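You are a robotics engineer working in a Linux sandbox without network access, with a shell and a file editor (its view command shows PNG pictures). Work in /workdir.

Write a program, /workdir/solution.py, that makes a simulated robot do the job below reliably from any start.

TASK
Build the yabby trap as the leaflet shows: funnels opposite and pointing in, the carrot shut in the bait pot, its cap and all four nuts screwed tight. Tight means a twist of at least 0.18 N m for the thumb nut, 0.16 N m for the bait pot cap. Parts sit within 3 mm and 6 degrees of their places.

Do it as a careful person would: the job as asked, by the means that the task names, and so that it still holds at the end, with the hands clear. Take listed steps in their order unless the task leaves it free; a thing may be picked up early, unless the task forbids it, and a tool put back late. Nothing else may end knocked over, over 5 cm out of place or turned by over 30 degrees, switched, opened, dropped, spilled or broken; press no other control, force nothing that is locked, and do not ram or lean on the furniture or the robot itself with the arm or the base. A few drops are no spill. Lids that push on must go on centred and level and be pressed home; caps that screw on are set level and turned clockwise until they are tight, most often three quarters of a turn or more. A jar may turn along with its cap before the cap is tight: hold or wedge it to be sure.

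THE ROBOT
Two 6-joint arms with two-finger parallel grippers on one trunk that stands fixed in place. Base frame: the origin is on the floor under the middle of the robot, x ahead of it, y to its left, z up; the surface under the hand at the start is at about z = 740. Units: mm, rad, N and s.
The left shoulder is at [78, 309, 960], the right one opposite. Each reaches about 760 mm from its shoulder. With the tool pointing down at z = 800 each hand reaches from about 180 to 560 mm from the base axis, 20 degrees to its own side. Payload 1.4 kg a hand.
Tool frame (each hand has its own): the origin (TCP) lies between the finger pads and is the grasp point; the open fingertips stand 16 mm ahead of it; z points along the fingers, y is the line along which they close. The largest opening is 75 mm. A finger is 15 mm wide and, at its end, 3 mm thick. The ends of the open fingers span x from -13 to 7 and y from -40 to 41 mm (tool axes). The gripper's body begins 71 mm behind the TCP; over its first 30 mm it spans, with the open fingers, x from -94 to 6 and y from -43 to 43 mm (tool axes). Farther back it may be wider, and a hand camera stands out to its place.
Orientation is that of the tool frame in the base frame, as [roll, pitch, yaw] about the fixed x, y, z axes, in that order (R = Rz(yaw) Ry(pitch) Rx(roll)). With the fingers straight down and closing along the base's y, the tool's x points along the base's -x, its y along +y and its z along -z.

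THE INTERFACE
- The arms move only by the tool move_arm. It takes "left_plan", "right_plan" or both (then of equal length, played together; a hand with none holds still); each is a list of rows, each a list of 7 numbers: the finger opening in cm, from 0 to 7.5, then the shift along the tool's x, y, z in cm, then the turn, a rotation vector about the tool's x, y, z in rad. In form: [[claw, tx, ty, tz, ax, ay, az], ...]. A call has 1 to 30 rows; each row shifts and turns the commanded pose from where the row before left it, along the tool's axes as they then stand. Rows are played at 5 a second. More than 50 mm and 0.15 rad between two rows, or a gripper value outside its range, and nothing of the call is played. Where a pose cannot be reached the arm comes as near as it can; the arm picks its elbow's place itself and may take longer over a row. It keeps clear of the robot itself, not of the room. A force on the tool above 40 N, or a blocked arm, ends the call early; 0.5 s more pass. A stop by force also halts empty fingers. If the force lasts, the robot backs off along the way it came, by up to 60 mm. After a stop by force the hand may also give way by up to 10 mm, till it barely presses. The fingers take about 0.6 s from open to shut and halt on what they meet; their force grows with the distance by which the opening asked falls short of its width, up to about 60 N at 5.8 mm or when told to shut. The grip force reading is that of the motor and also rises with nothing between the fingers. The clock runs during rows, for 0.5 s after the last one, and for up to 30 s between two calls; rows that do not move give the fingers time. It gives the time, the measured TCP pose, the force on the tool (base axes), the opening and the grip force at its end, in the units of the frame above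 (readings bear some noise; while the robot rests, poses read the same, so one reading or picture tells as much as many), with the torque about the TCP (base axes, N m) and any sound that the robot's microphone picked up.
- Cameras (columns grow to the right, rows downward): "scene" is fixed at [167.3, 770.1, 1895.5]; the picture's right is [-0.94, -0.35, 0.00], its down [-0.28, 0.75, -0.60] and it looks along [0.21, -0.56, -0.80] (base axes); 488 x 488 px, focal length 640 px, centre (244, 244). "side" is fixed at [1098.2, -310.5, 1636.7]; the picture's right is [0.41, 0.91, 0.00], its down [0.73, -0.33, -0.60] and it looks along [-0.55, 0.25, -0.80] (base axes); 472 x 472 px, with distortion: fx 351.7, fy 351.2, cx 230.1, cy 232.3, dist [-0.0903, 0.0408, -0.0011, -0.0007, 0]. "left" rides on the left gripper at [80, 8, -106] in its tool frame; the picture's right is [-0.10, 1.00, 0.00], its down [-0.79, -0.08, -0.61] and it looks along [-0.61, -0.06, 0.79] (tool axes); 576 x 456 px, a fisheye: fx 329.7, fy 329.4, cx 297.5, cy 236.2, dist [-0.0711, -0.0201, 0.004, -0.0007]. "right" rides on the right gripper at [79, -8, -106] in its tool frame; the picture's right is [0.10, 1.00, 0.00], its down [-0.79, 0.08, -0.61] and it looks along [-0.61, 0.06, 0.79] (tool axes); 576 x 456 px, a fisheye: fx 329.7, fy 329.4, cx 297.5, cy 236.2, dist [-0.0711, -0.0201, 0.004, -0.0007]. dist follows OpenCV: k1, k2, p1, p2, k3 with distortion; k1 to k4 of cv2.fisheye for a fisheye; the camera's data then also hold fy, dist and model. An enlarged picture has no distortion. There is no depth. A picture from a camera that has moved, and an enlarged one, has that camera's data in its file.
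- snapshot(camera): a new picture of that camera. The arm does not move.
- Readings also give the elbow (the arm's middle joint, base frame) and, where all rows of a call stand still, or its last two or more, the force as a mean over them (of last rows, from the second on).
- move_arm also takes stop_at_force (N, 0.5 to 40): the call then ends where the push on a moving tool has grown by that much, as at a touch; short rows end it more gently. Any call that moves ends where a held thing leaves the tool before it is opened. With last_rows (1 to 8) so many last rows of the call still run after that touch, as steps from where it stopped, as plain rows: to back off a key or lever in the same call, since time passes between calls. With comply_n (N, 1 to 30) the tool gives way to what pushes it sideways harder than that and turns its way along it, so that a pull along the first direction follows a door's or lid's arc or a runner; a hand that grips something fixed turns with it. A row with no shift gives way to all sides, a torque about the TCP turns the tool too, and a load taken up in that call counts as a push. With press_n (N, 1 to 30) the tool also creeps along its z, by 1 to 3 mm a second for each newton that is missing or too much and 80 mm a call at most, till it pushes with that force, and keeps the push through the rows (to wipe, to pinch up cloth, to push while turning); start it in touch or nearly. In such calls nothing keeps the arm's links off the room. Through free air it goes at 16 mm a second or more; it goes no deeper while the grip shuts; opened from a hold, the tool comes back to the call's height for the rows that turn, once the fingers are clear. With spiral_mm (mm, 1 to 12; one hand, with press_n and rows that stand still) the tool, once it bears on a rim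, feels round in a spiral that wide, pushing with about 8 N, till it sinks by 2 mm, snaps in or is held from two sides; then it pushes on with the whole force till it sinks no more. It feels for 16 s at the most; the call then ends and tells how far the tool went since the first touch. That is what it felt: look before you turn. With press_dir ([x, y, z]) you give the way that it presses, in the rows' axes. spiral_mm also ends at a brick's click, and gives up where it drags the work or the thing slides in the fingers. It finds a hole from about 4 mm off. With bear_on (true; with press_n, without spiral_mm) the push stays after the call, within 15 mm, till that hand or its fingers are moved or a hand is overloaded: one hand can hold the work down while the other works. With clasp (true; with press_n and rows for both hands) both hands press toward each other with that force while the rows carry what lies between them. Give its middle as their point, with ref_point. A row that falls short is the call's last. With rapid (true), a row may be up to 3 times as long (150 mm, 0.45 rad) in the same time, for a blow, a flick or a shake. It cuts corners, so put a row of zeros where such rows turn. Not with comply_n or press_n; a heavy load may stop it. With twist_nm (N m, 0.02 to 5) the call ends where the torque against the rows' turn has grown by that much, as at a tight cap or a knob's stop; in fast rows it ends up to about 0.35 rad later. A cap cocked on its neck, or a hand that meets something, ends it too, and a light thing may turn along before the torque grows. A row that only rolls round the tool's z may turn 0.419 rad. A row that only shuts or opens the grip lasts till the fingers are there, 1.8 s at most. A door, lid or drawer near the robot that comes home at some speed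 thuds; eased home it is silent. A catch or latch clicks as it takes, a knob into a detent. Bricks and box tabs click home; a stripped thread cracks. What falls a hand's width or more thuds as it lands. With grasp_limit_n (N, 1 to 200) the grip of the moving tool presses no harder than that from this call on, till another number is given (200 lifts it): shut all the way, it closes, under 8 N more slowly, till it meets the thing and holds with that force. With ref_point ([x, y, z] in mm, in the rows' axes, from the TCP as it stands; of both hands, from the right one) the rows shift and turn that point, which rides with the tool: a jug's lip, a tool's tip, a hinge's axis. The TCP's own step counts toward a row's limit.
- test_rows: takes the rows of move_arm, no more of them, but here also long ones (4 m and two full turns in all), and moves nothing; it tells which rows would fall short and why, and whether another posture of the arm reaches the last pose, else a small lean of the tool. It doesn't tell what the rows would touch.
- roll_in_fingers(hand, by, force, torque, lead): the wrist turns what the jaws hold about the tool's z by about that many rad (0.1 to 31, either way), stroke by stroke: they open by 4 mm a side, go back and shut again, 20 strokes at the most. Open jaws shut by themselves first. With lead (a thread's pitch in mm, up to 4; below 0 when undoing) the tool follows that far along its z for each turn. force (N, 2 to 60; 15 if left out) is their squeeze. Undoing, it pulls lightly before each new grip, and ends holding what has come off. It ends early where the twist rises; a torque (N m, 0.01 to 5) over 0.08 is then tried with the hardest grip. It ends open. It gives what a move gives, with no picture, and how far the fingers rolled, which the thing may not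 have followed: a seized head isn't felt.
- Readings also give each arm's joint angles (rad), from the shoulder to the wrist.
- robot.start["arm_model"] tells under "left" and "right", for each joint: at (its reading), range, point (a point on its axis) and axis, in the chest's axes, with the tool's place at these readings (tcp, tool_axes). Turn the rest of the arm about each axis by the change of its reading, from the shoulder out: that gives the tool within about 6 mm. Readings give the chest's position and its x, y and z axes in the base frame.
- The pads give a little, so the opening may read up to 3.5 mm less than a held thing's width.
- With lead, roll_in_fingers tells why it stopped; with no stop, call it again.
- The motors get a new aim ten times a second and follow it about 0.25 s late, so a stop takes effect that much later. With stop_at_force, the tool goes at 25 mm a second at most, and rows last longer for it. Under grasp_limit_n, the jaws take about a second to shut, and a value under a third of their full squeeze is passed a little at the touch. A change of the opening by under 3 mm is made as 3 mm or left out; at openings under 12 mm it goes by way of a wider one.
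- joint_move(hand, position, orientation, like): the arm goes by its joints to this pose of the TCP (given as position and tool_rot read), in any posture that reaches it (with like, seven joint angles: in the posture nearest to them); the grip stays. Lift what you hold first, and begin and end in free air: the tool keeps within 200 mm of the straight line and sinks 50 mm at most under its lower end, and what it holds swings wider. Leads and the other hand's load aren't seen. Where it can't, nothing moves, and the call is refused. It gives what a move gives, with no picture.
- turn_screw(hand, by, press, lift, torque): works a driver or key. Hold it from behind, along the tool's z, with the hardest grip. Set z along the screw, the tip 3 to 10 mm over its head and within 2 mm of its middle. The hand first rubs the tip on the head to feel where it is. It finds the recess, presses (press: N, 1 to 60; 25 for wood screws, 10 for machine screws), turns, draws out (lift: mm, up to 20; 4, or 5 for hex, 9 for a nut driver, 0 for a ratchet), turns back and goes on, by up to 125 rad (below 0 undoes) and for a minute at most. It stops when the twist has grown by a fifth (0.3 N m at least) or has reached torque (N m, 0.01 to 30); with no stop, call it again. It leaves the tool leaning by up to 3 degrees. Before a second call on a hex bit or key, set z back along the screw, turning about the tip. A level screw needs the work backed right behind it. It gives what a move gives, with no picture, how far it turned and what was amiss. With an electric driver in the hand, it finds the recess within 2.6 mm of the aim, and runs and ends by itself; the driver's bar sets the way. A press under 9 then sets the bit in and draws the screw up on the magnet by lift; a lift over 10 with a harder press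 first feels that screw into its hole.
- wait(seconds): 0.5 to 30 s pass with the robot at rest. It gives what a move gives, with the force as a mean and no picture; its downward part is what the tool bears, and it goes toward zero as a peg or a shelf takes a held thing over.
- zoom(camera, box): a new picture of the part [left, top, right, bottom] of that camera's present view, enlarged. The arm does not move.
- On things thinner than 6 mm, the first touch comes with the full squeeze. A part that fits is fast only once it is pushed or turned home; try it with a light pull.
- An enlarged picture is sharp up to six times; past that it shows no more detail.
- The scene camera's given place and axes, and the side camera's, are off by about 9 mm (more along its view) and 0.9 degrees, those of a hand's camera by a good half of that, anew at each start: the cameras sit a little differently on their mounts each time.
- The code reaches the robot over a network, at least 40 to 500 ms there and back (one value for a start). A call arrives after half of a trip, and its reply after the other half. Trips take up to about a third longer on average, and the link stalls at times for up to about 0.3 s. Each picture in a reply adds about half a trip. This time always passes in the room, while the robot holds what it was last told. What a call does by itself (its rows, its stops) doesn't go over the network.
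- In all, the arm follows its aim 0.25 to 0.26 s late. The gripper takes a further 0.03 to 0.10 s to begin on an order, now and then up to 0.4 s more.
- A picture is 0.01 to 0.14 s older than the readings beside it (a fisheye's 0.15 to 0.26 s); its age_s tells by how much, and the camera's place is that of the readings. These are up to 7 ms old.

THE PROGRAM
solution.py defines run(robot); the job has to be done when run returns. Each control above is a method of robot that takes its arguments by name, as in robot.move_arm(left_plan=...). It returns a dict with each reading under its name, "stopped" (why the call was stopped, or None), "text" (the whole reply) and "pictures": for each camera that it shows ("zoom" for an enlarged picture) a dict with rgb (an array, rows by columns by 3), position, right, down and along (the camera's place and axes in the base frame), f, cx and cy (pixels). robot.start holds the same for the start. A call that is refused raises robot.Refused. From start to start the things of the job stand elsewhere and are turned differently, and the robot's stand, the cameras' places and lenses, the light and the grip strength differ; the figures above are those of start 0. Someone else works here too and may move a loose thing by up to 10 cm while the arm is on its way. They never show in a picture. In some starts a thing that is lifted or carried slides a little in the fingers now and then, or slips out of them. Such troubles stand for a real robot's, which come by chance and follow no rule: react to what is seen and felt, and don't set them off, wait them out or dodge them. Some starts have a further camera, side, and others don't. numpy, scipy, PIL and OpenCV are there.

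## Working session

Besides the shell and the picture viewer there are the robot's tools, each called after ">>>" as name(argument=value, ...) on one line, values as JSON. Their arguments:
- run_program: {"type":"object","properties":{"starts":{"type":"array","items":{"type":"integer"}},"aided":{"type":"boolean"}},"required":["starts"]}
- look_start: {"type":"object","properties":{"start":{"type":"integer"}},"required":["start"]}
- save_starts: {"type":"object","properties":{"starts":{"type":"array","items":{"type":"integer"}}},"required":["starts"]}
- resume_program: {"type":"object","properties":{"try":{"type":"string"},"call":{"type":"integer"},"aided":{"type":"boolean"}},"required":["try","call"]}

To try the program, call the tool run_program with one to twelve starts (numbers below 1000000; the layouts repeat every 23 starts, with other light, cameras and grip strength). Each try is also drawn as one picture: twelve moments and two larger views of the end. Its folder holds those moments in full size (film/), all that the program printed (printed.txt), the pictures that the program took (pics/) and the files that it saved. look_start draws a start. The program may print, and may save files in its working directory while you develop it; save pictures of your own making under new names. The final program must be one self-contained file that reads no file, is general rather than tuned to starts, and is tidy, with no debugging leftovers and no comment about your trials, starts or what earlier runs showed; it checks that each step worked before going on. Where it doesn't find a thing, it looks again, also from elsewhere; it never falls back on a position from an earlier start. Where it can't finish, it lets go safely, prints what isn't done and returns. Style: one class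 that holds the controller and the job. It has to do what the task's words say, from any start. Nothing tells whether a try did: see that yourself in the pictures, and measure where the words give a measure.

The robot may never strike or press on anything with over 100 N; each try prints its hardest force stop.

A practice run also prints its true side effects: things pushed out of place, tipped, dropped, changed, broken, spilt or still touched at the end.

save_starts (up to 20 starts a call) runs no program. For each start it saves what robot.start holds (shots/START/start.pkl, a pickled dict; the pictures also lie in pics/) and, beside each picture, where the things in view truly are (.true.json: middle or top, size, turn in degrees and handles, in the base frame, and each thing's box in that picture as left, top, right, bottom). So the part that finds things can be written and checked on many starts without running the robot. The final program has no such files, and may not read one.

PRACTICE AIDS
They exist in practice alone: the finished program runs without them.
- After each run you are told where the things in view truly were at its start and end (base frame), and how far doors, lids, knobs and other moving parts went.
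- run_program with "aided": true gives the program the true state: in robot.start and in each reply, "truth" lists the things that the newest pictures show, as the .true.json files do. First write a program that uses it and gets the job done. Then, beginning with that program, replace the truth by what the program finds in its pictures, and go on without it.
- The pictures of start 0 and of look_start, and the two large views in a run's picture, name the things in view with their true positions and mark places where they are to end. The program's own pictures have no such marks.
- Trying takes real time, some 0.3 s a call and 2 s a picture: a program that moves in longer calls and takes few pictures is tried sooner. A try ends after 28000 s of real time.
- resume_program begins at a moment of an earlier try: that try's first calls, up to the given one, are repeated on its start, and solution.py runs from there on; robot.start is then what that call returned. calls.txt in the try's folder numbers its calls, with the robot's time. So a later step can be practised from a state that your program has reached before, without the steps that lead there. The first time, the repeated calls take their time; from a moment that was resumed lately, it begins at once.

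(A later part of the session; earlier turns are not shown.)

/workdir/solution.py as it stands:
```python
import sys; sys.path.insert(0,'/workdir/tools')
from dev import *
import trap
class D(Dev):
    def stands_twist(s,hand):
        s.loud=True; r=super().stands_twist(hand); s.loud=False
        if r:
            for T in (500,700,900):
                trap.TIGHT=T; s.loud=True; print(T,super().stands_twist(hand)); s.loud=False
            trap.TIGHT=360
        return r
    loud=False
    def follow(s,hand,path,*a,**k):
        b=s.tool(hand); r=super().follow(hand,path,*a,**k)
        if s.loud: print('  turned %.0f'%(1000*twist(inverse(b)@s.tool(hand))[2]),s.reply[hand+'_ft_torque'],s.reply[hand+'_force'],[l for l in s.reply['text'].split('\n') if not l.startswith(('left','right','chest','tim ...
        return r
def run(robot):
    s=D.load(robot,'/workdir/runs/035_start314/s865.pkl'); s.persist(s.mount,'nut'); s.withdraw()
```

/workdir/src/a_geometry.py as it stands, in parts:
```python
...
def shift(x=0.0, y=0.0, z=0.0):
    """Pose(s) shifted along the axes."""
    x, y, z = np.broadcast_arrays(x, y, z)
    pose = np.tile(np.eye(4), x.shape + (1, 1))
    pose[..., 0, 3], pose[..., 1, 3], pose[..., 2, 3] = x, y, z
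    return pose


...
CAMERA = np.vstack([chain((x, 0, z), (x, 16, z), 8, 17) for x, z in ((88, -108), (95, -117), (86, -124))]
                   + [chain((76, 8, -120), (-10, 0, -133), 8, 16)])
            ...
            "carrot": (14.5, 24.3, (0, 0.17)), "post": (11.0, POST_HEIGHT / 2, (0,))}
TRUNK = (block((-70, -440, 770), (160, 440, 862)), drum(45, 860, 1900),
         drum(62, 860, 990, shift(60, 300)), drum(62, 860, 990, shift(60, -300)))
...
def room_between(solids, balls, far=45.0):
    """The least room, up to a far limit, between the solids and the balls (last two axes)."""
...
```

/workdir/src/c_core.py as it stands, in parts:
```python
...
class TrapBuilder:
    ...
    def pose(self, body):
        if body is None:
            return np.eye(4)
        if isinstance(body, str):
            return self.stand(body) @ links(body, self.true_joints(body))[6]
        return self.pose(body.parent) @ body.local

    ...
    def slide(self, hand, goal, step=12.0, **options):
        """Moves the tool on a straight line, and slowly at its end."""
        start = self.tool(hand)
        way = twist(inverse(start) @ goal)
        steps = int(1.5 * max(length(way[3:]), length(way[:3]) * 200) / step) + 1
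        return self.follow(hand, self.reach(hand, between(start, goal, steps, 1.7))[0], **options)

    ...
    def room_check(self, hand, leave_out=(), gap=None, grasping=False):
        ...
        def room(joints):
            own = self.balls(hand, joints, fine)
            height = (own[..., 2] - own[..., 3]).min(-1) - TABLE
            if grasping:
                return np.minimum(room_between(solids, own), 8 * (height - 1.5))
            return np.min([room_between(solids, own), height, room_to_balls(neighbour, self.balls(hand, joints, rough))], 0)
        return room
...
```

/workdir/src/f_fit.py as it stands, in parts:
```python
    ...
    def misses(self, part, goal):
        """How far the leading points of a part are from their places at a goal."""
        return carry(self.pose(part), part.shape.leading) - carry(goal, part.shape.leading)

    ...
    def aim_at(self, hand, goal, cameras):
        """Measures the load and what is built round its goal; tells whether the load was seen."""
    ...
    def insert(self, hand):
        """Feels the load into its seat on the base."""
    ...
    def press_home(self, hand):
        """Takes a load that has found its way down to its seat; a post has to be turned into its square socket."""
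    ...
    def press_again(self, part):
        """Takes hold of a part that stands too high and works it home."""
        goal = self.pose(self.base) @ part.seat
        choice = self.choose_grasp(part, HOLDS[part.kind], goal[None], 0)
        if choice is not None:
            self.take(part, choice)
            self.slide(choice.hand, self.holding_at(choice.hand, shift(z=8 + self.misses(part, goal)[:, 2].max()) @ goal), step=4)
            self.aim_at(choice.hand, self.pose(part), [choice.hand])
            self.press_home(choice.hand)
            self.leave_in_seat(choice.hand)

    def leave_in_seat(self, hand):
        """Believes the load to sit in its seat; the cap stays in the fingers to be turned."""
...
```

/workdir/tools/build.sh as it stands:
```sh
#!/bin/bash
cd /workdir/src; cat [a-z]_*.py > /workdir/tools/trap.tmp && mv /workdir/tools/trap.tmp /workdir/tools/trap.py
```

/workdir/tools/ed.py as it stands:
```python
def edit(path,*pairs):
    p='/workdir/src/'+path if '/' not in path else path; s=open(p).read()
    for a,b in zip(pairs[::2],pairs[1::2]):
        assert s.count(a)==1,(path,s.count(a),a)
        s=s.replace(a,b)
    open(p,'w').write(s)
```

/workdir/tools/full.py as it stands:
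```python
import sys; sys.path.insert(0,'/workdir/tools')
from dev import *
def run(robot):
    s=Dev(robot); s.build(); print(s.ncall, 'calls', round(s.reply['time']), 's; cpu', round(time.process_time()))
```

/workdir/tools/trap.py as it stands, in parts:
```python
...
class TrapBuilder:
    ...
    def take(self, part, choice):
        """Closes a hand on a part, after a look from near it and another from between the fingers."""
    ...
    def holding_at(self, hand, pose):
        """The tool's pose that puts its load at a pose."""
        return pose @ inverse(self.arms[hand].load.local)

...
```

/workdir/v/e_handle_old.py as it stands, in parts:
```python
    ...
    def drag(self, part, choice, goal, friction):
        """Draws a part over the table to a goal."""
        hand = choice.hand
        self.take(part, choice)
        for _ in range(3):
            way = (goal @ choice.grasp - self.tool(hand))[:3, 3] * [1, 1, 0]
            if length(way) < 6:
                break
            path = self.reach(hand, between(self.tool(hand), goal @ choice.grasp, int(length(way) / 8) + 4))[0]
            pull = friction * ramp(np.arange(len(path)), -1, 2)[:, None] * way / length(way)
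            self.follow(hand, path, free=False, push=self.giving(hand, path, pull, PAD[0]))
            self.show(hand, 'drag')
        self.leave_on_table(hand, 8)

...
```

```bash
cd /workdir; cat src/b_vision.py
```

```text
# ------------------------------------------------------------------ pictures

OPEN_VIEW = SimpleNamespace(solids=[], balls=np.zeros((0, 4)))


def camera_pose(picture):
    pose = shift(*picture["position"])
    left, _, right = np.linalg.svd(np.array([picture["right"], picture["down"], picture["along"]]).T)
    pose[:3, :3] = left @ right
    return pose


def project(picture, points):
    """Pixels (column, row) of points given in the camera's axes."""
    aside = length(points[..., :2]) + 1e-9
    angle = np.arctan2(aside, points[..., 2])
    terms = picture.get("dist")
    if picture.get("model") == "fisheye":
        angle = np.minimum(angle, 1.5)
        radius = angle * np.polyval([*terms[::-1], 1], angle ** 2)
    else:
        radius = np.tan(np.minimum(angle, 1.45))
        if terms is not None:
            square = np.minimum(radius ** 2, 1.2)
            radius = radius * (1 + terms[0] * square + terms[1] * square ** 2)
    focal = [picture["f"], picture.get("fy", picture["f"])]
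    return points[..., :2] * (radius / aside)[..., None] * focal + [picture["cx"] - 0.5, picture["cy"] - 0.5]


def in_picture(picture, points, border=3):
    rows, columns = picture["rgb"].shape[:2]
    pixels = project(picture, points)
    inside = (pixels > border).all(-1) & (pixels < [columns - 1 - border, rows - 1 - border]).all(-1)
    return inside & (points[..., 2] > 0.48 * length(points))


def ramp(values, low, high):
    return np.clip((values - low) / (high - low), 0, 1)


def likeness(rgb, colour):
    """From 0 to 1, how much each pixel is green, orange or brass."""
    red, green, blue = np.moveaxis(rgb.astype(np.float32) + 6, -1, 0)
    if colour == "green":
        return ramp((green - red) / (green + red), -0.04, 0.22)
    if colour == "orange":
        return ramp((red - green) / (red + green), 0.08, 0.32)
    return ramp((green - blue) / (green + blue), 0.14, 0.42)


def features(picture, colour):
    """The channels in which a part's edges are sought."""
    cache = picture.setdefault("features", {})
    if colour not in cache:
        rgb = picture["rgb"].astype(np.float32)
        if colour:
            cache[colour] = (likeness(rgb, colour) * 100)[..., None]
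        else:
            red, green, blue = np.moveaxis(rgb, -1, 0)
            cache[colour] = np.dstack([rgb.mean(2), red - blue, green - (red + blue) / 2])
    return cache[colour]


def edge_points(picture, model, pose, scenery, spacing=7.0):
    """Points on the edges of a part (own axes) that show at this pose (camera axes).

    Returned with the edges' directions and a direction that leads out of the part.
    """
    eye = inverse(pose)[:3, 3]
    start, end, first, second, crease = np.moveaxis(model.edges, 1, 0)
    sight = eye - (start + end) / 2
    lit_first, lit_second = (first * sight).sum(1) > 0, (second * sight).sum(1) > 0
    shown = (lit_first != lit_second) | (lit_first & (crease[:, 0] > 0))
    start, end, outward = start[shown], end[shown], (first + second)[shown]
    span = length(np.diff(project(picture, carry(pose, np.stack([start, end], 1))), axis=1))[:, 0]
    total = np.r_[0, np.cumsum(np.minimum(span, 2500) / min(spacing, span.sum() / 14 + 0.1))]
    marks = np.arange(0.5, total[-1], 1.0)
    edge = np.searchsorted(total, marks) - 1
    part = (marks - total[edge]) / np.diff(total)[edge]
    along = (end - start)[edge]
    points = start[edge] + along * part[:, None]
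    keep = in_picture(picture, carry(pose, points), 5)
    solids = scenery.solids + [(pose @ solid, half) for solid, half in model.solids]
    keep[keep] = ~hidden(carry(pose, points[keep]), solids, scenery.balls)
    return points[keep], (along / length(along)[:, None])[keep], outward[edge][keep]


def edge_pixels(picture, pose, edges):
    """For edge points: pixels, outward normals, rates by a twist of the part, and pixels per mm."""
    points, along, outward = edges
    pixels = project(picture, carry(pose, points))
    by_point = np.stack([project(picture, carry(pose, points + step)) - pixels for step in np.eye(3) * 0.01], -1) * 100
    tangent = np.einsum("nij,nj->ni", by_point, along)
    normals = tangent[:, ::-1] * [1, -1] / (length(tangent)[:, None] + 1e-9)
    normals *= np.where(np.einsum("ni,nij,nj->n", normals, by_point, outward) < 0, -1, 1)[:, None]
    rates = np.concatenate([np.cross(points[:, None], by_point), by_point], -1)
    return pixels, normals, rates, length(np.einsum("ni,nij->nj", normals, by_point))


def edge_strength(change):
    """From the change of the channels along an outward normal (last axis)."""
    return np.maximum(-change[..., 0], 0) if change.shape[-1] == 1 else length(change)


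def nearest_edges(channels, pixels, normals, reach):
    """How far along its normal each point has a likely edge, and that edge's clearness."""
    steps = np.arange(-reach - 2, reach + 3)
    grid = (pixels[:, None, None] + steps[:, None, None] * normals[:, None, None]
            + np.arange(-2, 3)[:, None] * (normals[:, ::-1] * [1, -1])[:, None, None]).astype(np.float32)
    grid = grid.reshape(len(pixels), -1, 2)
    values = cv2.remap(channels, grid[..., 0], grid[..., 1], cv2.INTER_LINEAR, borderMode=cv2.BORDER_REPLICATE)
    values = values.reshape(len(pixels), len(steps), 5, -1).mean(2)
    strength = edge_strength(values[:, 2:] - values[:, :-2]) / 2
    before, middle, after = strength[:, :-2], strength[:, 1:-1], strength[:, 2:]
    merit = ((middle >= before) & (middle > after) & (middle > 2.5)) * np.minimum(middle, 25) ** 0.7
    merit = merit * np.exp(-2 * (steps[2:-2] / reach) ** 2)
    best = np.arange(len(pixels)), merit.argmax(1)
    bend = np.minimum(before[best] - 2 * middle[best] + after[best], -1e-6)
    offset = best[1] - reach + np.clip((before[best] - after[best]) / bend / 2, -0.5, 0.5)
    return offset, (merit[best] > 0) * np.minimum(middle[best] / 10, 1)


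def likely_twists(channels, pixels, normals, rates, spread, count):
    """Searches the spread of a part's pose; gives the best twists and the search's grain in pixels."""
    root = np.linalg.cholesky(spread)
    across = np.einsum("ni,nij->nj", normals, rates) @ root
    sizes = np.linalg.svd(across, compute_uv=False) / math.sqrt(len(pixels))
    grain = 1.5
    while np.prod(np.maximum(1, 3 * sizes / grain)) > 5000:
        grain *= 1.2
    if sizes[0] < 1.0:
        return [np.zeros(6)], grain
    small = cv2.GaussianBlur(channels, (0, 0), max(0.3 * grain, 0.7))
    small = cv2.resize(small, None, fx=1.4 / grain, fy=1.4 / grain, interpolation=cv2.INTER_AREA)
    small = small.reshape(small.shape[:2] + (-1,))
    down, right = np.gradient(small, axis=(0, 1))
    angles = np.arange(16) * PI / 8
    maps = []
    for angle in angles:
        facing = edge_strength(right * math.cos(angle) + down * math.sin(angle))
        sideways = length(down * math.cos(angle) - right * math.sin(angle))
        clear = np.maximum(facing - sideways, 0)
        maps.append(np.pad(cv2.GaussianBlur(clear / (clear + 8), (0, 0), 0.8), 1))
    maps = np.array(maps)
    chosen = np.arange(len(pixels))[::len(pixels) // 120 + 1]
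    bins = np.round(np.arctan2(normals[chosen, 1], normals[chosen, 0]) * 8 / PI).astype(int) % 16
    moves = (rates[chosen] @ root * 1.4 / grain).reshape(-1, 6).T.astype(np.float32)
    origin = ((pixels[chosen] + 0.5) * 1.4 / grain + 1).astype(np.float32)

    def merit(draws):
        cells = (origin + (draws.astype(np.float32) @ moves).reshape(len(draws), -1, 2)).astype(np.int32)
        found = maps[bins, cells[..., 1].clip(0, maps.shape[1] - 1), cells[..., 0].clip(0, maps.shape[2] - 1)]
        return found.mean(1) * np.exp(-0.008 * (draws ** 2).sum(1))

    axes = np.linalg.svd(across, full_matrices=False)[2]
    random = np.random.default_rng(0)
    widths = 1.4 * (sizes > 0.3 * grain)
    draws = random.normal(size=(int(np.prod(np.maximum(1, 3 * sizes / grain)) * 4) + 200, 6)) * widths @ axes
    scores, best = merit(draws), []
    while len(best) < count and scores.max() > 0.6 * (best[0][1] if best else 0):
        top = draws[scores.argmax()]
        near = top + random.normal(size=(150, 6)) * np.minimum(widths, 0.5 * grain / (sizes + 1e-9)) @ axes
        near = np.vstack([top, near])
        best.append((near[merit(near).argmax()], scores.max()))
        scores[length((draws - top) @ axes.T * sizes) < 2.5 * grain] = -1
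    return [root @ draw for draw, _ in best], grain


def refine(picture, model, expected, spread, pose, scenery, grain):
    """Draws a pose onto the picture's edges; the part may look a little stouter or leaner than its model."""
    channels, prior = features(picture, model.colour), np.linalg.inv(spread)
    reaches = [int(reach) for reach in grain * 2.5 * 0.62 ** np.arange(8) if reach > 4] + [4, 3, 3]
    stout = 0.0
    for round_, reach in enumerate(reaches):
        if round_ in (0, len(reaches) - 3):
            edges = edge_points(picture, model, pose, scenery)
            if len(edges[0]) < 8:
                return None
        pixels, normals, rates, scale = edge_pixels(picture, pose, edges)
        swell = np.hypot(0.55 if model.colour else 0.25, 0.18 * scale)
        offset, clearness = nearest_edges(channels, pixels + normals * (swell * stout)[:, None], normals, reach)
        across = np.einsum("ni,nij->nj", normals, rates)
        noise = np.hypot(max(0.18 * reach, 0.5), 0.12 * scale)
        away, miss, offset = twist(inverse(expected) @ pose), offset / noise, offset + swell * stout
        for soft in (3.0, 1.5, 1.5):
            weight = clearness / noise ** 2 / (1 + (miss / soft) ** 2) ** 2 * min(1, (60 / len(miss)) ** 0.5)
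            share = weight * swell / (weight @ swell ** 2 + 1)
            weighted = weight[:, None] * (across - np.outer(swell, share @ across))
            information, pull = weighted.T @ across, weighted.T @ offset
            step = np.linalg.solve(information + prior, pull - prior @ away)
            stout = share @ (offset - across @ step)
            miss = (offset - across @ step - swell * stout) / noise
        seen = pose @ motion(np.linalg.solve(information + prior * 1e-3, pull + prior @ step * 1e-3))
        pose = pose @ motion(step)
    agrees = clearness * np.exp(-miss ** 2 / 4)
    away = twist(inverse(expected) @ pose)
    return SimpleNamespace(pose=pose, seen=seen, information=information, match=agrees.mean(), points=len(agrees),
                           surprise=math.sqrt(away @ prior @ away + stout ** 2), pixels=pixels, agrees=agrees, stout=stout)


def fit_edges(picture, model, expected, spread, scenery):
    """The pose (camera axes) near the expected one at which a part's edges best match the picture."""
    edges = edge_points(picture, model, expected, scenery)
    if len(edges[0]) < 8:
        return None
    pixels, normals, rates, _ = edge_pixels(picture, expected, edges)
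    twists, grain = likely_twists(features(picture, model.colour), pixels, normals, rates, spread, 4)
    fits = [refine(picture, model, expected, spread, expected @ motion(guess), scenery, grain) for guess in twists]
    return max(filter(None, fits), default=None,
               key=lambda fit: fit.match * min(1, fit.points / len(pixels)) ** 0.5 - 0.006 * fit.surprise ** 2)


# ------------------------------------------------------------------ first sight of things

CELL = 3.0
CELLS = np.moveaxis(np.mgrid[-150:1000:CELL, -850:850:CELL, 0:1][..., 0], 0, -1).astype(np.float32)


def mark(colour, height, width, least, yaws=(0,), doubt=4.0):
    """What shows a part in a top view, the least match that proves it, the yaws to try and the doubt in mm."""
    step = yaws[1] - yaws[0] if len(yaws) > 1 else 2e-4
    return SimpleNamespace(colour=colour, height=height, width=width, least=least, yaws=yaws, doubt=doubt,
                           sigmas=[1e-4, 1e-4, step / 2, 300, 300, 0.05])


MARKS = {"base": mark("orange", 28, 43, 0.55, np.arange(-2.5, 3) * PI / 12, 6),
         "rack": mark("green", 62, 230, 0.4, np.arange(-2, 3) * 0.2, 18),
         "rim": mark("brass", GRIP_HEIGHT, 26, 0.55, np.arange(-1, 2) * 0.2, 7),
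         "cap": mark("orange", 12, 52, 0.65), "carrot": mark("orange", 24, 29, 0.65), "nut": mark("brass", 7, 26, 0.6),
         "post": mark(None, POST_HEIGHT, 22, 0.68, np.arange(3) * PI / 6)}


def disc(diameter):
    return cv2.getStructuringElement(cv2.MORPH_ELLIPSE, (int(diameter / CELL) // 2 * 2 + 1,) * 2)


def sample(picture, channels, points):
    """The values of a picture's channels at points (camera axes)."""
    pixels = project(picture, points).astype(np.float32)
    return cv2.remap(np.ascontiguousarray(channels), pixels[..., 0], pixels[..., 1], cv2.INTER_LINEAR)


def top_view(picture, eye, height):
    """A picture laid out on a level plane over the table, and which of the CELLS it shows."""
    points = carry(inverse(eye) @ shift(z=TABLE + height), CELLS)
    return sample(picture, picture["rgb"], points), in_picture(picture, points)


def post_tops(picture, eye):
    """Pale spots that have an upright shaft under them, the likeliest first."""
    rgb, seen = top_view(picture, eye, POST_HEIGHT)
    red, _, blue = np.moveaxis(rgb.astype(np.float32) + 6, -1, 0)
    pale = cv2.morphologyEx(cv2.GaussianBlur((blue - red) / (blue + red), (0, 0), 1.2), cv2.MORPH_TOPHAT, disc(39))
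    bright = cv2.GaussianBlur(blue, (0, 0), 1.5)
    pale = cv2.GaussianBlur(pale, (0, 0), 1.5) * ramp(bright / cv2.blur(blue, (15, 15)), 0.8, 1.05)
    pale *= ramp(bright, 50, 90) * cv2.erode(seen.astype(np.uint8), disc(15))
    peaks = (pale == cv2.dilate(pale, disc(24))) & (pale > 0.008)
    if not peaks.any():
        return []
    tops = CELLS[peaks] + [0, 0, TABLE + POST_HEIGHT]
    across = np.cross(tops - eye[:3, 3], [0, 0, 1])
    rows = tops[:, None] + (across / length(across)[:, None])[:, None] * np.arange(-18, 19, 1.5)[:, None]
    shafts = np.hstack([rows - [0, 0, down] for down in range(20, 105, 6)])
    shade = sample(picture, picture["rgb"].mean(2).astype(np.float32), carry(inverse(eye), shafts))
    stripes = np.diff(np.log(shade + 10).reshape(len(tops), -1, rows.shape[1]))
    usual = np.median(stripes, 1)
    merit = np.minimum(pale[peaks], 0.06) ** 0.5 * usual.std(1) / (np.abs(stripes - usual[:, None]).mean((1, 2)) + 0.03)
    return [(*tops[k, :2], 0.0) for k in np.argsort(-merit) if merit[k] > 0.18]


def guesses(picture, eye, kind, known, slack):
    """Places and yaws at which a picture suggests a part, beside some known solids; the likeliest first."""
    if kind == "post":
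        return post_tops(picture, eye)
    sign, found = MARKS[kind], []
    rgb, seen = top_view(picture, eye, sign.height)
    orange = seen & (likeness(rgb, "orange") > 0.6)
    mask = seen & (likeness(rgb, sign.colour) > 0.5) & (orange == (sign.colour == "orange"))
    rays = carry(inverse(eye) @ shift(z=TABLE + sign.height), CELLS[mask])
    mask[mask] = ~hidden(2 * rays, [(inverse(eye) @ pose, half + 3) for pose, half in known], OPEN_VIEW.balls)
    mask = cv2.morphologyEx(mask.astype(np.uint8), cv2.MORPH_OPEN, np.ones((2, 2)), anchor=(0, 0))
    mask = cv2.morphologyEx(mask, cv2.MORPH_CLOSE, disc(sign.width / 3.5))
    for contour in cv2.findContours(mask, cv2.RETR_EXTERNAL, cv2.CHAIN_APPROX_NONE)[0]:
        rim = CELLS[contour[:, 0, 1], contour[:, 0, 0], :2]
        middle, sides, angle = cv2.minAreaRect(rim)
        misfit = abs(min(sides) + CELL - sign.width) / sign.width
        if misfit > slack:
            continue
        yaw = 0.0
        if kind == "rim":
            yaw, misfit = math.radians(angle + 90 * (sides[1] > sides[0])), abs(max(sides) - 56)
        elif kind == "rack":
            funnels = orange & (cv2.fillConvexPoly(np.zeros_like(mask), cv2.convexHull(contour), 1) > 0)
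            if not funnels.any():
                continue
            x, y = CELLS[funnels].mean(0)[:2] - middle
            yaw = math.atan2(-x, y)
        found.append((misfit, (*middle, yaw)))
    return [guess for _, guess in sorted(found)]


def hull_of(cells):
    hull = cv2.convexHull(cv2.findNonZero(cells.astype(np.uint8)))
    return cv2.fillConvexPoly(np.zeros(cells.shape, np.uint8), hull, 1) > 0


def cell_of(points):
    """The index of the cells under points."""
    index = np.round((points[..., :2] - CELLS[0, 0, :2]) / CELL).astype(int).clip(0, np.array(CELLS.shape[:2]) - 1)
    return index[..., 0], index[..., 1]


def bare_table(picture, eye, inside):
    """The cells in which a picture shows the same plain surface as inside a patch of the table."""
    rgb, seen = top_view(picture, eye, 0)
    if (seen & inside).sum() < 2000:
        return np.zeros(seen.shape, bool)
    logs = np.log(rgb.astype(np.float32) + 6)
    tint = cv2.blur(logs[..., :2] - logs[..., 1:], (3, 3))
    step = cv2.morphologyEx(cv2.medianBlur(logs[..., 1], 3), cv2.MORPH_GRADIENT, disc(15))
    plain = (length(tint - np.median(tint[seen & inside], 0)) < 0.06) & (step < np.median(step[seen & inside]) + 0.07)
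    labels = cv2.connectedComponents(cv2.morphologyEx((plain & seen).astype(np.uint8), cv2.MORPH_OPEN, disc(24)))[1]
    return np.isin(labels, labels[inside]) & (labels > 0)


def table_depth(views, things):
    """For each cell, how far it lies inside the table's working area; from (picture, eye) pairs and the things' places.

    The area ends at the table's edge; behind the things, where the leaflet stands, only what shows bare counts.
    """
    inside = np.zeros(CELLS.shape[:2], bool)
    inside[cell_of(things)] = True
    inside = hull_of(inside)
    bare = np.sum([bare_table(*view, inside) for view in views], 0) >= 2
    near = np.min([length(CELLS[..., :2] - [60, 300 * side]) for side in SIDE.values()], 0) < 430
    table = (hull_of(inside | bare) & (hull_of(inside | near) | bare)).astype(np.uint8)
    return (cv2.distanceTransform(table, cv2.DIST_L2, 5) - cv2.distanceTransform(1 - table, cv2.DIST_L2, 5)) * CELL
```

```bash
cd /workdir; cat tools/dev.py; cat tools/mockall.sh; wc -l tools/*.py; nproc; free -g
```

```text
"""development wrapper: logging, overlays, truth"""
import sys,os,pickle,time,copy,functools,traceback
import trap
trap.cv2.setNumThreads(1)
from trap import *
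np.set_printoptions(precision=1,suppress=True,linewidth=220)
KIND={'yabby trap base':'base','corner post':'post','mesh wall':'mesh wall','funnel wall':'funnel wall','carrot chunk':'carrot','top rim':'rim','thumb nut':'nut','bait pot cap':'cap'}
def overlay(picture,fit,s=1):
    im=np.ascontiguousarray(picture['rgb']).copy()
    if s!=1: im=cv2.resize(im,None,fx=s,fy=s,interpolation=cv2.INTER_CUBIC)
    if fit is not None:
        for u,a in zip(fit.pixels,fit.agrees):
            cv2.circle(im,(int((u[0]+.5)*s*8-4),int((u[1]+.5)*s*8-4)),10,(0,255,0) if a>.4 else (255,0,255),-1,cv2.LINE_AA,3)
    return im
_fit=trap.fit_edges
LAST={}
def logged_fit(picture,model,expected,spread,scenery):
    t=time.process_time(); fit=_fit(picture,model,expected,spread,scenery); LAST.update(fit=fit,expected=expected,spread=spread,scenery=scenery,t=time.process_time()-t); return fit
trap.fit_edges=logged_fit
LOG=[None]
def brief(v):
    if isinstance(v,Body): return v.kind+'@%d,%d'%tuple(ME[0].pose(v)[:2,3])
    if isinstance(v,np.ndarray):
        if v.shape==(4,4): return 'P(%.0f %.0f %.0f y%.0f t%.0f)'%(*v[:3,3],np.degrees(heading(v)),np.degrees(np.arccos(min(1,abs(v[2,2])))))
        return str(v.ravel()) if v.size<=12 else 'A%s'%(v.shape,)
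    if isinstance(v,SimpleNamespace):
        if hasattr(v,'grasp'): return 'choice(%s tilt %.0f at %s goal %s cost %.2f)'%(v.hand,np.degrees(np.arccos(-v.grasp[2,2])),v.grasp[:3,3],brief(getattr(v,'goal',None)),getattr(v,'cost',0))
        return 'ns'
    if isinstance(v,(list,tuple)): return '['+' '.join(map(brief,v))+']'
    if isinstance(v,float): return '%.2f'%v
    if callable(v): return v.__name__
    return str(v)
ME=[None]
class Dev(TrapBuilder):
    nfit=0; ncall=0; dump=True; depth=0; saving=True; check=True
    def __init__(s,robot):
        ME[0]=s; super().__init__(robot)
    def log(s,*a):
        if LOG[0] is None: LOG[0]=open('log.txt','w',buffering=1)
        print('%4d %4.0f'%(s.ncall,s.reply['time']),' '*s.depth,*a,file=LOG[0])
    def call(s,control,**k):
        s.ncall+=1; r=super().call(control,**k)
        if r: s.log('STOPPED',control,r)
        extra=[l for l in s.reply['text'].split('\n') if l and not l.startswith(('left','right','chest','time'))]
        extra=[l for l in extra if not l.startswith(('stops so far','stopped in'))]+[l for l in s.reply['text'].split('\n') if 'reach' in l and l not in extra]
        if extra: s.log('TEXT',*extra)
        return r
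    def picture(s,camera,box=None):
        s.ncall+=1; p=super().picture(camera,box); p['n']=s.ncall; return p
    def match(s,picture,body):
        fit=super().match(picture,body); s.nfit+=1
        txt='none' if fit is None else 'match %.2f n %d surprise %.1f stout %.1f move %s'%(fit.match,fit.points,fit.surprise,fit.stout,twist(inverse(LAST['expected'])@fit.pose)*[57.3,57.3,57.3,1,1,1])
        s.log('fit %d %s %s %s%s'%(s.nfit,picture['camera'],body.kind,txt,' LOW' if fit is not None and (fit.match<.45 or fit.surprise>6) else ''))
        if s.dump:
            os.makedirs('fits',exist_ok=True); h=picture['camera']; n=picture.get('n',0)
            if not os.path.exists('fits/p%d%s.pkl'%(n,h)):
                pic={k:v for k,v in picture.items() if k not in('features','rgb')}; pic['jpg']=cv2.imencode('.jpg',np.ascontiguousarray(picture['rgb']),[1,93,cv2.IMWRITE_JPEG_SAMPLING_FACTOR,cv2.IMWRITE_JPEG_SAMPLING_FACTOR_444])[1]
                pickle.dump(pic,open('fits/p%d%s.pkl'%(n,h),'wb'))
            pickle.dump(dict(pic='p%d%s'%(n,h),kind=body.kind,built=[(p.kind,p.seat) for p in s.parts if p.done],camera=s.pose(s.cameras[h]),world=s.pose(body),**LAST),open('fits/%d.pkl'%s.nfit,'wb'))
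        return fit
    def show(s,h,tag=''):
        a=s.arms[h]; r=s.reply
        s.log(tag,h[0],'tcp',s.tool(h)[:3,3],'lag',np.round((a.aim-a.joints)*1000).astype(int),'F',r[h+'_force'],'T',r[h+'_ft_torque'],'gap',r[h+'_finger_gap'],r[h+'_grip_force'])
    def follow(s,hand,path,*a,**k):
        r=super().follow(hand,path,*a,**k)
        if not k.get('free',True): s.show(hand,'pushed miss %s'%(links(hand,s.true_joints(hand))[6]-links(hand,np.array(path)[-1])[6])[:3,3])
        return r
    def grip(s,hand,claw,*a,**k):
        r=super().grip(hand,claw,*a,**k); s.show(hand,'grip %.0f'%claw); return r
    def survey(s):
        if s.table_depth is None: super().survey()
    def persist(s,step,*a):
        r=super().persist(step,*a)
        if s.saving: s.save('s%d'%s.ncall)
        return r
    def state(s):
        for h,a in s.arms.items(): s.log(h,'root',twist(shift(-60,-300*SIDE[h],-960)@s.pose(a.root))*[1e3,1e3,1e3,1,1,1],'off',a.errors[0]*1000,'flex',a.errors[2]*1000,'back',a.errors[3]*1000,'sag',a.sag*1000,'tool',twist(a.tool.local)*[1e3,1e3,1e3,1,1,1],'mount',twist(inverse(a.mount)@s.cameras[h].local)*[1e3,1e3,1e3,1,1,1])
    def beliefs(s):
        out=[]
        for p in s.parts:
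            e=p.shape.edges[:,:2].reshape(-1,3); c=carry(s.pose(p),[(e.min(0)+e.max(0))/2])[0]
            out.append((p.kind,p.known,c.tolist(),float(np.degrees(heading(s.pose(p))))))
        return out
    def save(s,name='state'):
        d={k:v for k,v in s.__dict__.items() if k not in('robot',)}; d['reply']={k:v for k,v in s.reply.items() if k!='pictures'}
        d['lenses']={c:{k:v for k,v in p.items() if k!='features'} for c,p in s.lenses.items()}; d['beliefs_']=s.beliefs()
        pickle.dump(d,open(name+'.pkl','wb')); s.log('SAVED',name); s.state()
    @classmethod
    def load(cls,robot,path):
        s=cls.__new__(cls); s.__dict__.update(pickle.load(open(path,'rb'))); s.robot=robot; ME[0]=s; s.depth=0
        for b in s.bodies: b.shape=SHAPES.get(b.kind)
        for p in s.parts:
            if p.done and p.kind!='carrot': s.base.shape=joined(s.base.shape,p.shape,shift(z=-SEATS[p.kind].sinks)@p.seat)
        return s
def wrap_method(name):
    def method(s,*a,**k):
        s.log('>',name,*map(brief,a),*['%s=%s'%(n,brief(v)) for n,v in k.items()]); s.depth+=1; t=time.process_time()
        try: r=getattr(super(Dev,s),name)(*a,**k)
        except Setback as e:
            s.depth-=1; s.log('<',name,'SETBACK',e); raise
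        s.depth-=1; t=time.process_time()-t
        if r is not None or t>3: s.log('<',name,brief(r),'cpu %.0f'%t if t>3 else '')
        return r
    method.__name__=name; setattr(Dev,name,method)
for name in 'look look_out search confirm calibrate rest go view take release put_down set_aside plan_haul haul hand_over wiggle aim_at lower insert stands_twist screw height_over_seat place_base draw_rim_nearer fetch mount recover put_away recheck lose tap_in rock_in turn_over press_again'.split():
    if hasattr(TrapBuilder,name): wrap_method(name)
def load_fit(run,n):
    d=pickle.load(open(f'{run}/fits/{n}.pkl','rb'))
    if isinstance(d['pic'],str): d['pic']=pickle.load(open(f"{run}/fits/{d['pic']}.pkl",'rb'))
    d['pic']['rgb']=cv2.imdecode(d['pic']['jpg'],1); return d
#!/bin/bash
cd /workdir; tools/build.sh; export OMP_NUM_THREADS=1 OPENBLAS_NUM_THREADS=1
python3 tools/mock0.py 0 1 2 3 4 5 6 7 8 9 10 > /tmp/ma.txt 2>&1 &  python3 tools/mock0.py 11 12 13 14 15 16 17 18 19 20 21 22 > /tmp/mb.txt 2>&1; wait
cat /tmp/ma.txt /tmp/mb.txt | uniq | grep -v "hand_over funnel.*P(200 30\|trap is built\|draw_rim" | sed 's/ 740 y/ y/; s/ t0)//; s/set_aside//; s/ -> P(/>/; s/calls.*//' | tr -s ' \n' ' ' | sed 's/LAYOUT/\n/g'
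    25 tools/bf1.py
    53 tools/bun.py
    52 tools/cal0.py
    40 tools/cal1.py
    26 tools/cal2.py
    26 tools/cal3.py
   110 tools/dev.py
    99 tools/dev_old.py
     6 tools/ed.py
    42 tools/edge0.py
    14 tools/env.py
    66 tools/exp.py
    12 tools/f1.py
    48 tools/f2.py
     4 tools/full.py
    37 tools/g1.py
    14 tools/g2.py
    25 tools/g3.py
    24 tools/g4.py
     8 tools/grid.py
    17 tools/ins.py
    16 tools/ins2.py
    51 tools/kfit.py
    52 tools/kin.py
    18 tools/m1.py
    84 tools/mock0.py
    13 tools/mosaic.py
    12 tools/refit.py
    26 tools/replay9.py
    13 tools/scr.py
    15 tools/slides.py
     4 tools/sv.py
    10 tools/sv2.py
    10 tools/t1.py
    11 tools/t2.py
    18 tools/t3.py
    12 tools/t4.py
    11 tools/t5.py
    14 tools/t6.py
    28 tools/t7.py
    16 tools/t8.py
  2138 tools/trap.py
    14 tools/v1.py
     6 tools/vf.py
  3340 total
2
               total        used        free      shared  buff/cache   available
Mem:               3           0           3           0           0           3
Swap:              0           0           0
```

```bash
cd /workdir; cat tools/mock0.py; cat /tmp/t9.py; cat tools/ed.py
```

```text
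"""kinematic stand-in: runs the job's planning on the layouts"""
import sys,pickle,json; sys.path.insert(0,'/workdir/tools')
from dev import *
def truth_of(n):
    T=[]
    for c in ('scene','side','left','right'):
        try:
            for t in json.load(open(f'/workdir/shots/{n}/pics/000_{c}.true.json'))['things']:
                if not any(u['name']==t['name'] and u['centre']==t['centre'] for u in T): T.append(t)
        except FileNotFoundError: pass
    return T
class Mock:
    class Refused(Exception): pass
    def __init__(s,n):
        s.n=n; s.start=pickle.load(open(f'/workdir/shots/{n}/start.pkl','rb'))
        s.start['truth']=truth_of(n); s.r=dict(s.start); s.P={}; s.strokes=0
        for h in SIDE:
            r,p,y=s.r[h+'_tool_rot']; s.P[h]=shift(*s.r[h+'_position'])@spin(2,y)@spin(1,p)@spin(0,r)
        s.mount={h:inverse(s.P[h])@camera_pose(s.start['pictures'][h]) for h in SIDE}; s.r['text']=''
    def rep(s):
        for h in SIDE:
            a=s.P[h]; s.r[h+'_position']=a[:3,3].tolist(); s.r[h+'_tool_rot']=[math.atan2(a[2,1],a[2,2]),-math.asin(a[2,0]),heading(a)]
        s.r['stopped']=None; return dict(s.r)
    def move_arm(s,left_plan=None,right_plan=None,**k):
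        for h,pl in (('left',left_plan),('right',right_plan)):
            for r in pl or []:
                m=3 if k.get('rapid') else 1
                assert length(r[1:4])<5*m and length(r[4:])<.15*m and 0<=r[0]<=7.5,r
                s.P[h]=s.P[h]@motion(np.r_[r[4:],np.array(r[1:4])*10]); s.r[h+'_finger_gap']=r[0]*10 or ME[0].arms[h].hold.width; s.r['time']+=.2
        s.r['time']+=.5; r=s.rep()
        if 'twist_nm' in k:
            s.strokes+=1
            if s.strokes%3==0: r['stopped']='twist'
        return r
    def joint_move(s,hand,position,orientation,**k):
        s.P[hand]=shift(*position)@spin(2,orientation[2])@spin(1,orientation[1])@spin(0,orientation[0]); return s.rep()
    def wait(s,**k): return s.rep()
    def snapshot(s,camera):
        p=dict(s.start['pictures'].get(camera,s.start['pictures']['scene']))
        if camera in SIDE:
            C=s.P[camera]@s.mount[camera]; p.update(position=C[:3,3],right=C[:3,0],down=C[:3,1],along=C[:3,2])
        return dict(pictures={camera:p})
    def zoom(s,camera,box): return dict(pictures=dict(zoom=s.snapshot(camera)['pictures'][camera]))
trap.FRICTION_LAG[:]=0
class M(Dev):
    dump=False; saving=False; jitter=0
    def measure(s,picture,body,least=.45): return True
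    def recheck(s): pass
    def track(s,*a): return True
    def stands_twist(s,hand,t): return True
    def height_over_seat(s,part): return 0
    def lower(s,hand,goal): s.slide(hand,s.holding_at(hand,goal))
    def wiggle(s,hand,goal,radius,swing=0,harder=0):
        s.slide(hand,s.holding_at(hand,shift(z=0 if harder or s.arms[hand].load.kind=='cap' else -8)@goal)); return s.misses(s.arms[hand].load,goal)
    def holding(s,hand,joints): return np.zeros(6)
    def follow(s,hand,path,*a,**k):
        if not k.get('free',True) and (s.arms[hand].load is None or s.arms[hand].load.seat is None or s.arms[hand].load.kind=='cap'): k['push']=0
        m=np.minimum(np.array(path)-LOWEST,HIGHEST-np.array(path)).min()
        if m<-.02: s.log('LIMIT %.2f'%m); print('  limit %.2f'%m,[f.name for f in traceback.extract_stack()[-7:-1] if f.name!='method'])
        return super().follow(hand,path,*a,**k)
    def survey(s):
        T=s.robot.start['truth']; w=[t for t in T if t['name']=='mesh wall']; f=[t for t in T if t['name']=='funnel wall']
        yaw=np.radians(w[0]['yaw']); w.sort(key=lambda t:-length(np.subtract(t['centre'],f[0]['centre'])))
        s.rebase(s.rack,None,on_table(*w[0]['centre'][:2],yaw)@shift(0,81),np.ones(6)*1e-3); s.rack.known=True; s.fill_rack()
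        p=dict(s.robot.start['pictures']['scene']); s.views=[(p,camera_pose(p))]; s.find_leaflet()
        for t in T:
            k=KIND.get(t['name'])
            if k is None or 'wall' in k: continue
            p=s.missing(k)[0]; yaw=np.radians(t['yaw']); yaw=wrap(yaw,PI/2) if k=='base' else yaw
            s.rebase(p,None,on_table(*t['centre'][:2],yaw),np.ones(6)*1e-3); p.known=True
        x,y=CELLS[...,0],CELLS[...,1]
        trap.bare_table=lambda *a:(np.minimum(np.minimum(x-180,800-abs(y)),700-x) if s.robot.n%23!=22 else np.minimum((x+y-183)/1.414,(950-x-y)))>0
        s.table_depth=table_depth([(0,0)]*2,np.vstack([s.outline(p) for p in s.parts if p is not s.leaflet]))
for name in ('set_aside','draw_rim_nearer','haul'):
    def f(s,*a,name=name,**k):
        b=brief(a[0]); r=getattr(Dev,name)(s,*a,**k); print('  ',name,b,'->',brief(s.pose(a[0])),r if r is False else ''); return r
    f.__name__=name; setattr(M,name,f)
if __name__=='__main__':
    for n in sys.argv[1:]:
        os.makedirs('/tmp/mock'+n,exist_ok=True); os.chdir('/tmp/mock'+n); LOG[0]=None
        print('LAYOUT',n); t=time.time(); s=M(Mock(int(n)))
        try: s.build()
        except Exception: traceback.print_exc(file=sys.stdout)
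        print('  calls',s.ncall,'sim %.0f cpu %.0f'%(s.reply['time'],time.time()-t),flush=True)
import sys; sys.path.insert(0,'/workdir/tools')
from mock0 import *
os.chdir('/tmp')
for n in (0,5):
  for kind,tilt in (('nut',PI/2),('nut',PI),('cap',PI/2),('cap',PI),('carrot',PI/2),('post',PI/2)):
    out=[]
    for (x,y) in ((330,-250),(450,-130),(560,-560)):
      for yaw in ((0,1.2,2.4,3.6,4.8) if tilt<2 else (0,)):
        s=M(Mock(n)); s.survey(); p=[q for q in s.parts if q.kind==kind][0]
        for q in s.parts:
            if q is not p and q.parent is None and q.kind in ROUND and length(q.local[:2,3]-[x,y])<90: q.local=shift(1000)@q.local
        p.local=on_table(x,y,yaw)@tilted(kind,tilt); t=time.time()
        try: s.turn_over(p); out.append('%.0f'%np.degrees(np.arccos(np.clip(s.pose(p)[2,2],-1,1))))
        except Setback as e: out.append('X' if 'toppled' in str(e) else str(e))
      out.append('|')
    print(n,kind,round(tilt,1),*out,'%.1f s'%(time.time()-t),flush=True)
def edit(path,*pairs):
    p='/workdir/src/'+path if '/' not in path else path; s=open(p).read()
    for a,b in zip(pairs[::2],pairs[1::2]):
        assert s.count(a)==1,(path,s.count(a),a)
        s=s.replace(a,b)
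    open(p,'w').write(s)
```

```bash
cd /workdir; cat > /tmp/e1.py <<'EOF'
import sys; sys.path.insert(0,'/workdir/tools')
from ed import edit
edit('c_core.py', '''                return np.minimum(room_between(solids, own), 8 * (height - 1.5))
''','''                return np.min([room_between(solids, own), 8 * (height - 1.5),
                               room_between(TRUNK, own[..., -len(CAMERA):, :], 62.0) - 17], 0)
''')
edit('a_geometry.py','(160, 440, 862)','(163, 440, 862)')
edit('f_fit.py','''            self.take(part, choice)
            self.slide(choice.hand, self.holding_at(choice.hand, shift(z=8 + self.misses(part, goal)[:, 2].max()) @ goal), step=4)
            self.aim_at(choice.hand, self.pose(part), [choice.hand])
            self.press_home(choice.hand)
            self.leave_in_seat(choice.hand)
''','''            hand = choice.hand
            self.take(part, choice)
            self.slide(hand, self.holding_at(hand, shift(z=8 + self.misses(part, goal)[:, 2].max()) @ goal), step=4)
            self.aim_at(hand, self.pose(part), [hand])
            self.press_home(hand)
            self.leave_in_seat(hand)
''')
EOF
python3 /tmp/e1.py; time tools/mockall.sh
```

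```text
 0 nut@361,4>280 200 y-133 haul base@588,-44>310 -30 y0 
 1 cap@382,-145>360 -300 y-112 nut@329,-18>300 280 y48 nut@318,119>300 380 y113 haul base@571,102>310 36 y-0 
 2 nut@368,-115>300 -380 y61 haul base@610,52>315 6 y0 
 3 nut@320,-119>320 -200 y-8 nut@314,-5>320 -320 y-151 haul base@423,211>305 24 y-0 cap@650,-304>440 -280 y5 
 4 nut@343,-131>320 -260 y-29 haul base@606,-49>310 -30 y0 nut@478,-237>400 -340 y-131 haul rim@771,-362>631 -342 y-178 
 5 nut@354,-55>420 -240 y-91 nut@420,-136>400 -340 y14 haul base@602,49>315 12 y0 
 6 nut@334,-155>300 -220 y-2 nut@417,-84>420 -220 y80 haul base@583,15>315 -0 y0 
 7 nut@379,56>320 260 y-134 haul base@573,49>310 24 y0 
 8 cap@329,-63>320 -460 y15 nut@405,-93>420 -200 y-32 haul base@570,112>315 0 y-0 
 9 nut@277,-70>260 -200 y116 nut@338,207>260 440 y92 nut@361,-115>420 -380 y-164 haul base@500,213>310 6 y-5 
 10 nut@365,7>340 220 y-44 haul base@573,-42>315 -0 y0 
 11 nut@436,88>280 280 y17 nut@406,-118>420 -320 y97 nut@370,-7>280 -180 y-115 haul base@638,105>310 30 y-0 
 12 nut@334,70>320 260 y180 nut@382,-42>300 -300 y-102 haul base@595,47>310 18 y-0 
 13 haul base@625,-40>315 -0 y0 nut@608,-228>360 -280 y-92 nut@529,-419>380 -440 y44 haul rim@787,-336>607 -396 y-175 
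 14 nut@330,79>280 240 y179 nut@330,-112>340 -220 y32 haul base@598,34>310 18 y0 
 15 nut@372,76>280 240 y-34 nut@333,3>300 -220 y1 haul base@577,19>315 -0 y0 
 16 cap@370,-159>360 -280 y-85 nut@334,80>320 220 y10 nut@418,-22>400 -400 y-45 haul base@623,-22>310 -18 y0 
 17 nut@396,50>360 240 y154 nut@442,-32>420 -220 y121 haul base@623,7>315 -0 y0 
 18 nut@382,121>300 260 y114 haul base@574,14>310 24 y0 
 19 nut@543,-369>380 -320 y-108 haul rim@767,-253>607 -253 y-5 
 20 nut@351,115>300 260 y-77 nut@374,-53>300 -260 y-100 haul base@571,62>315 -0 y0 
 21 cap@410,-21>300 280 y92 nut@380,-143>280 -220 y-147 nut@300,-89>280 -400 y-40 haul base@620,104>315 0 y-0 
 22 rim@592,165>680 -320 y-48 carrot@391,-82>460 -200 y47 nut@279,213>580 160 y-33 nut@273,121>540 -120 y49 nut@476,44>540 80 y28 nut@247,161>520 -20 y113 haul base@411,402>310 36 y0 cap@665,-51>360 280 y126 
real	3m35.604s
user	6m58.248s
sys	0m1.685s
```

```bash
cd /workdir; tools/build.sh; cp tools/full.py solution.py
```

```text
(no output)
```

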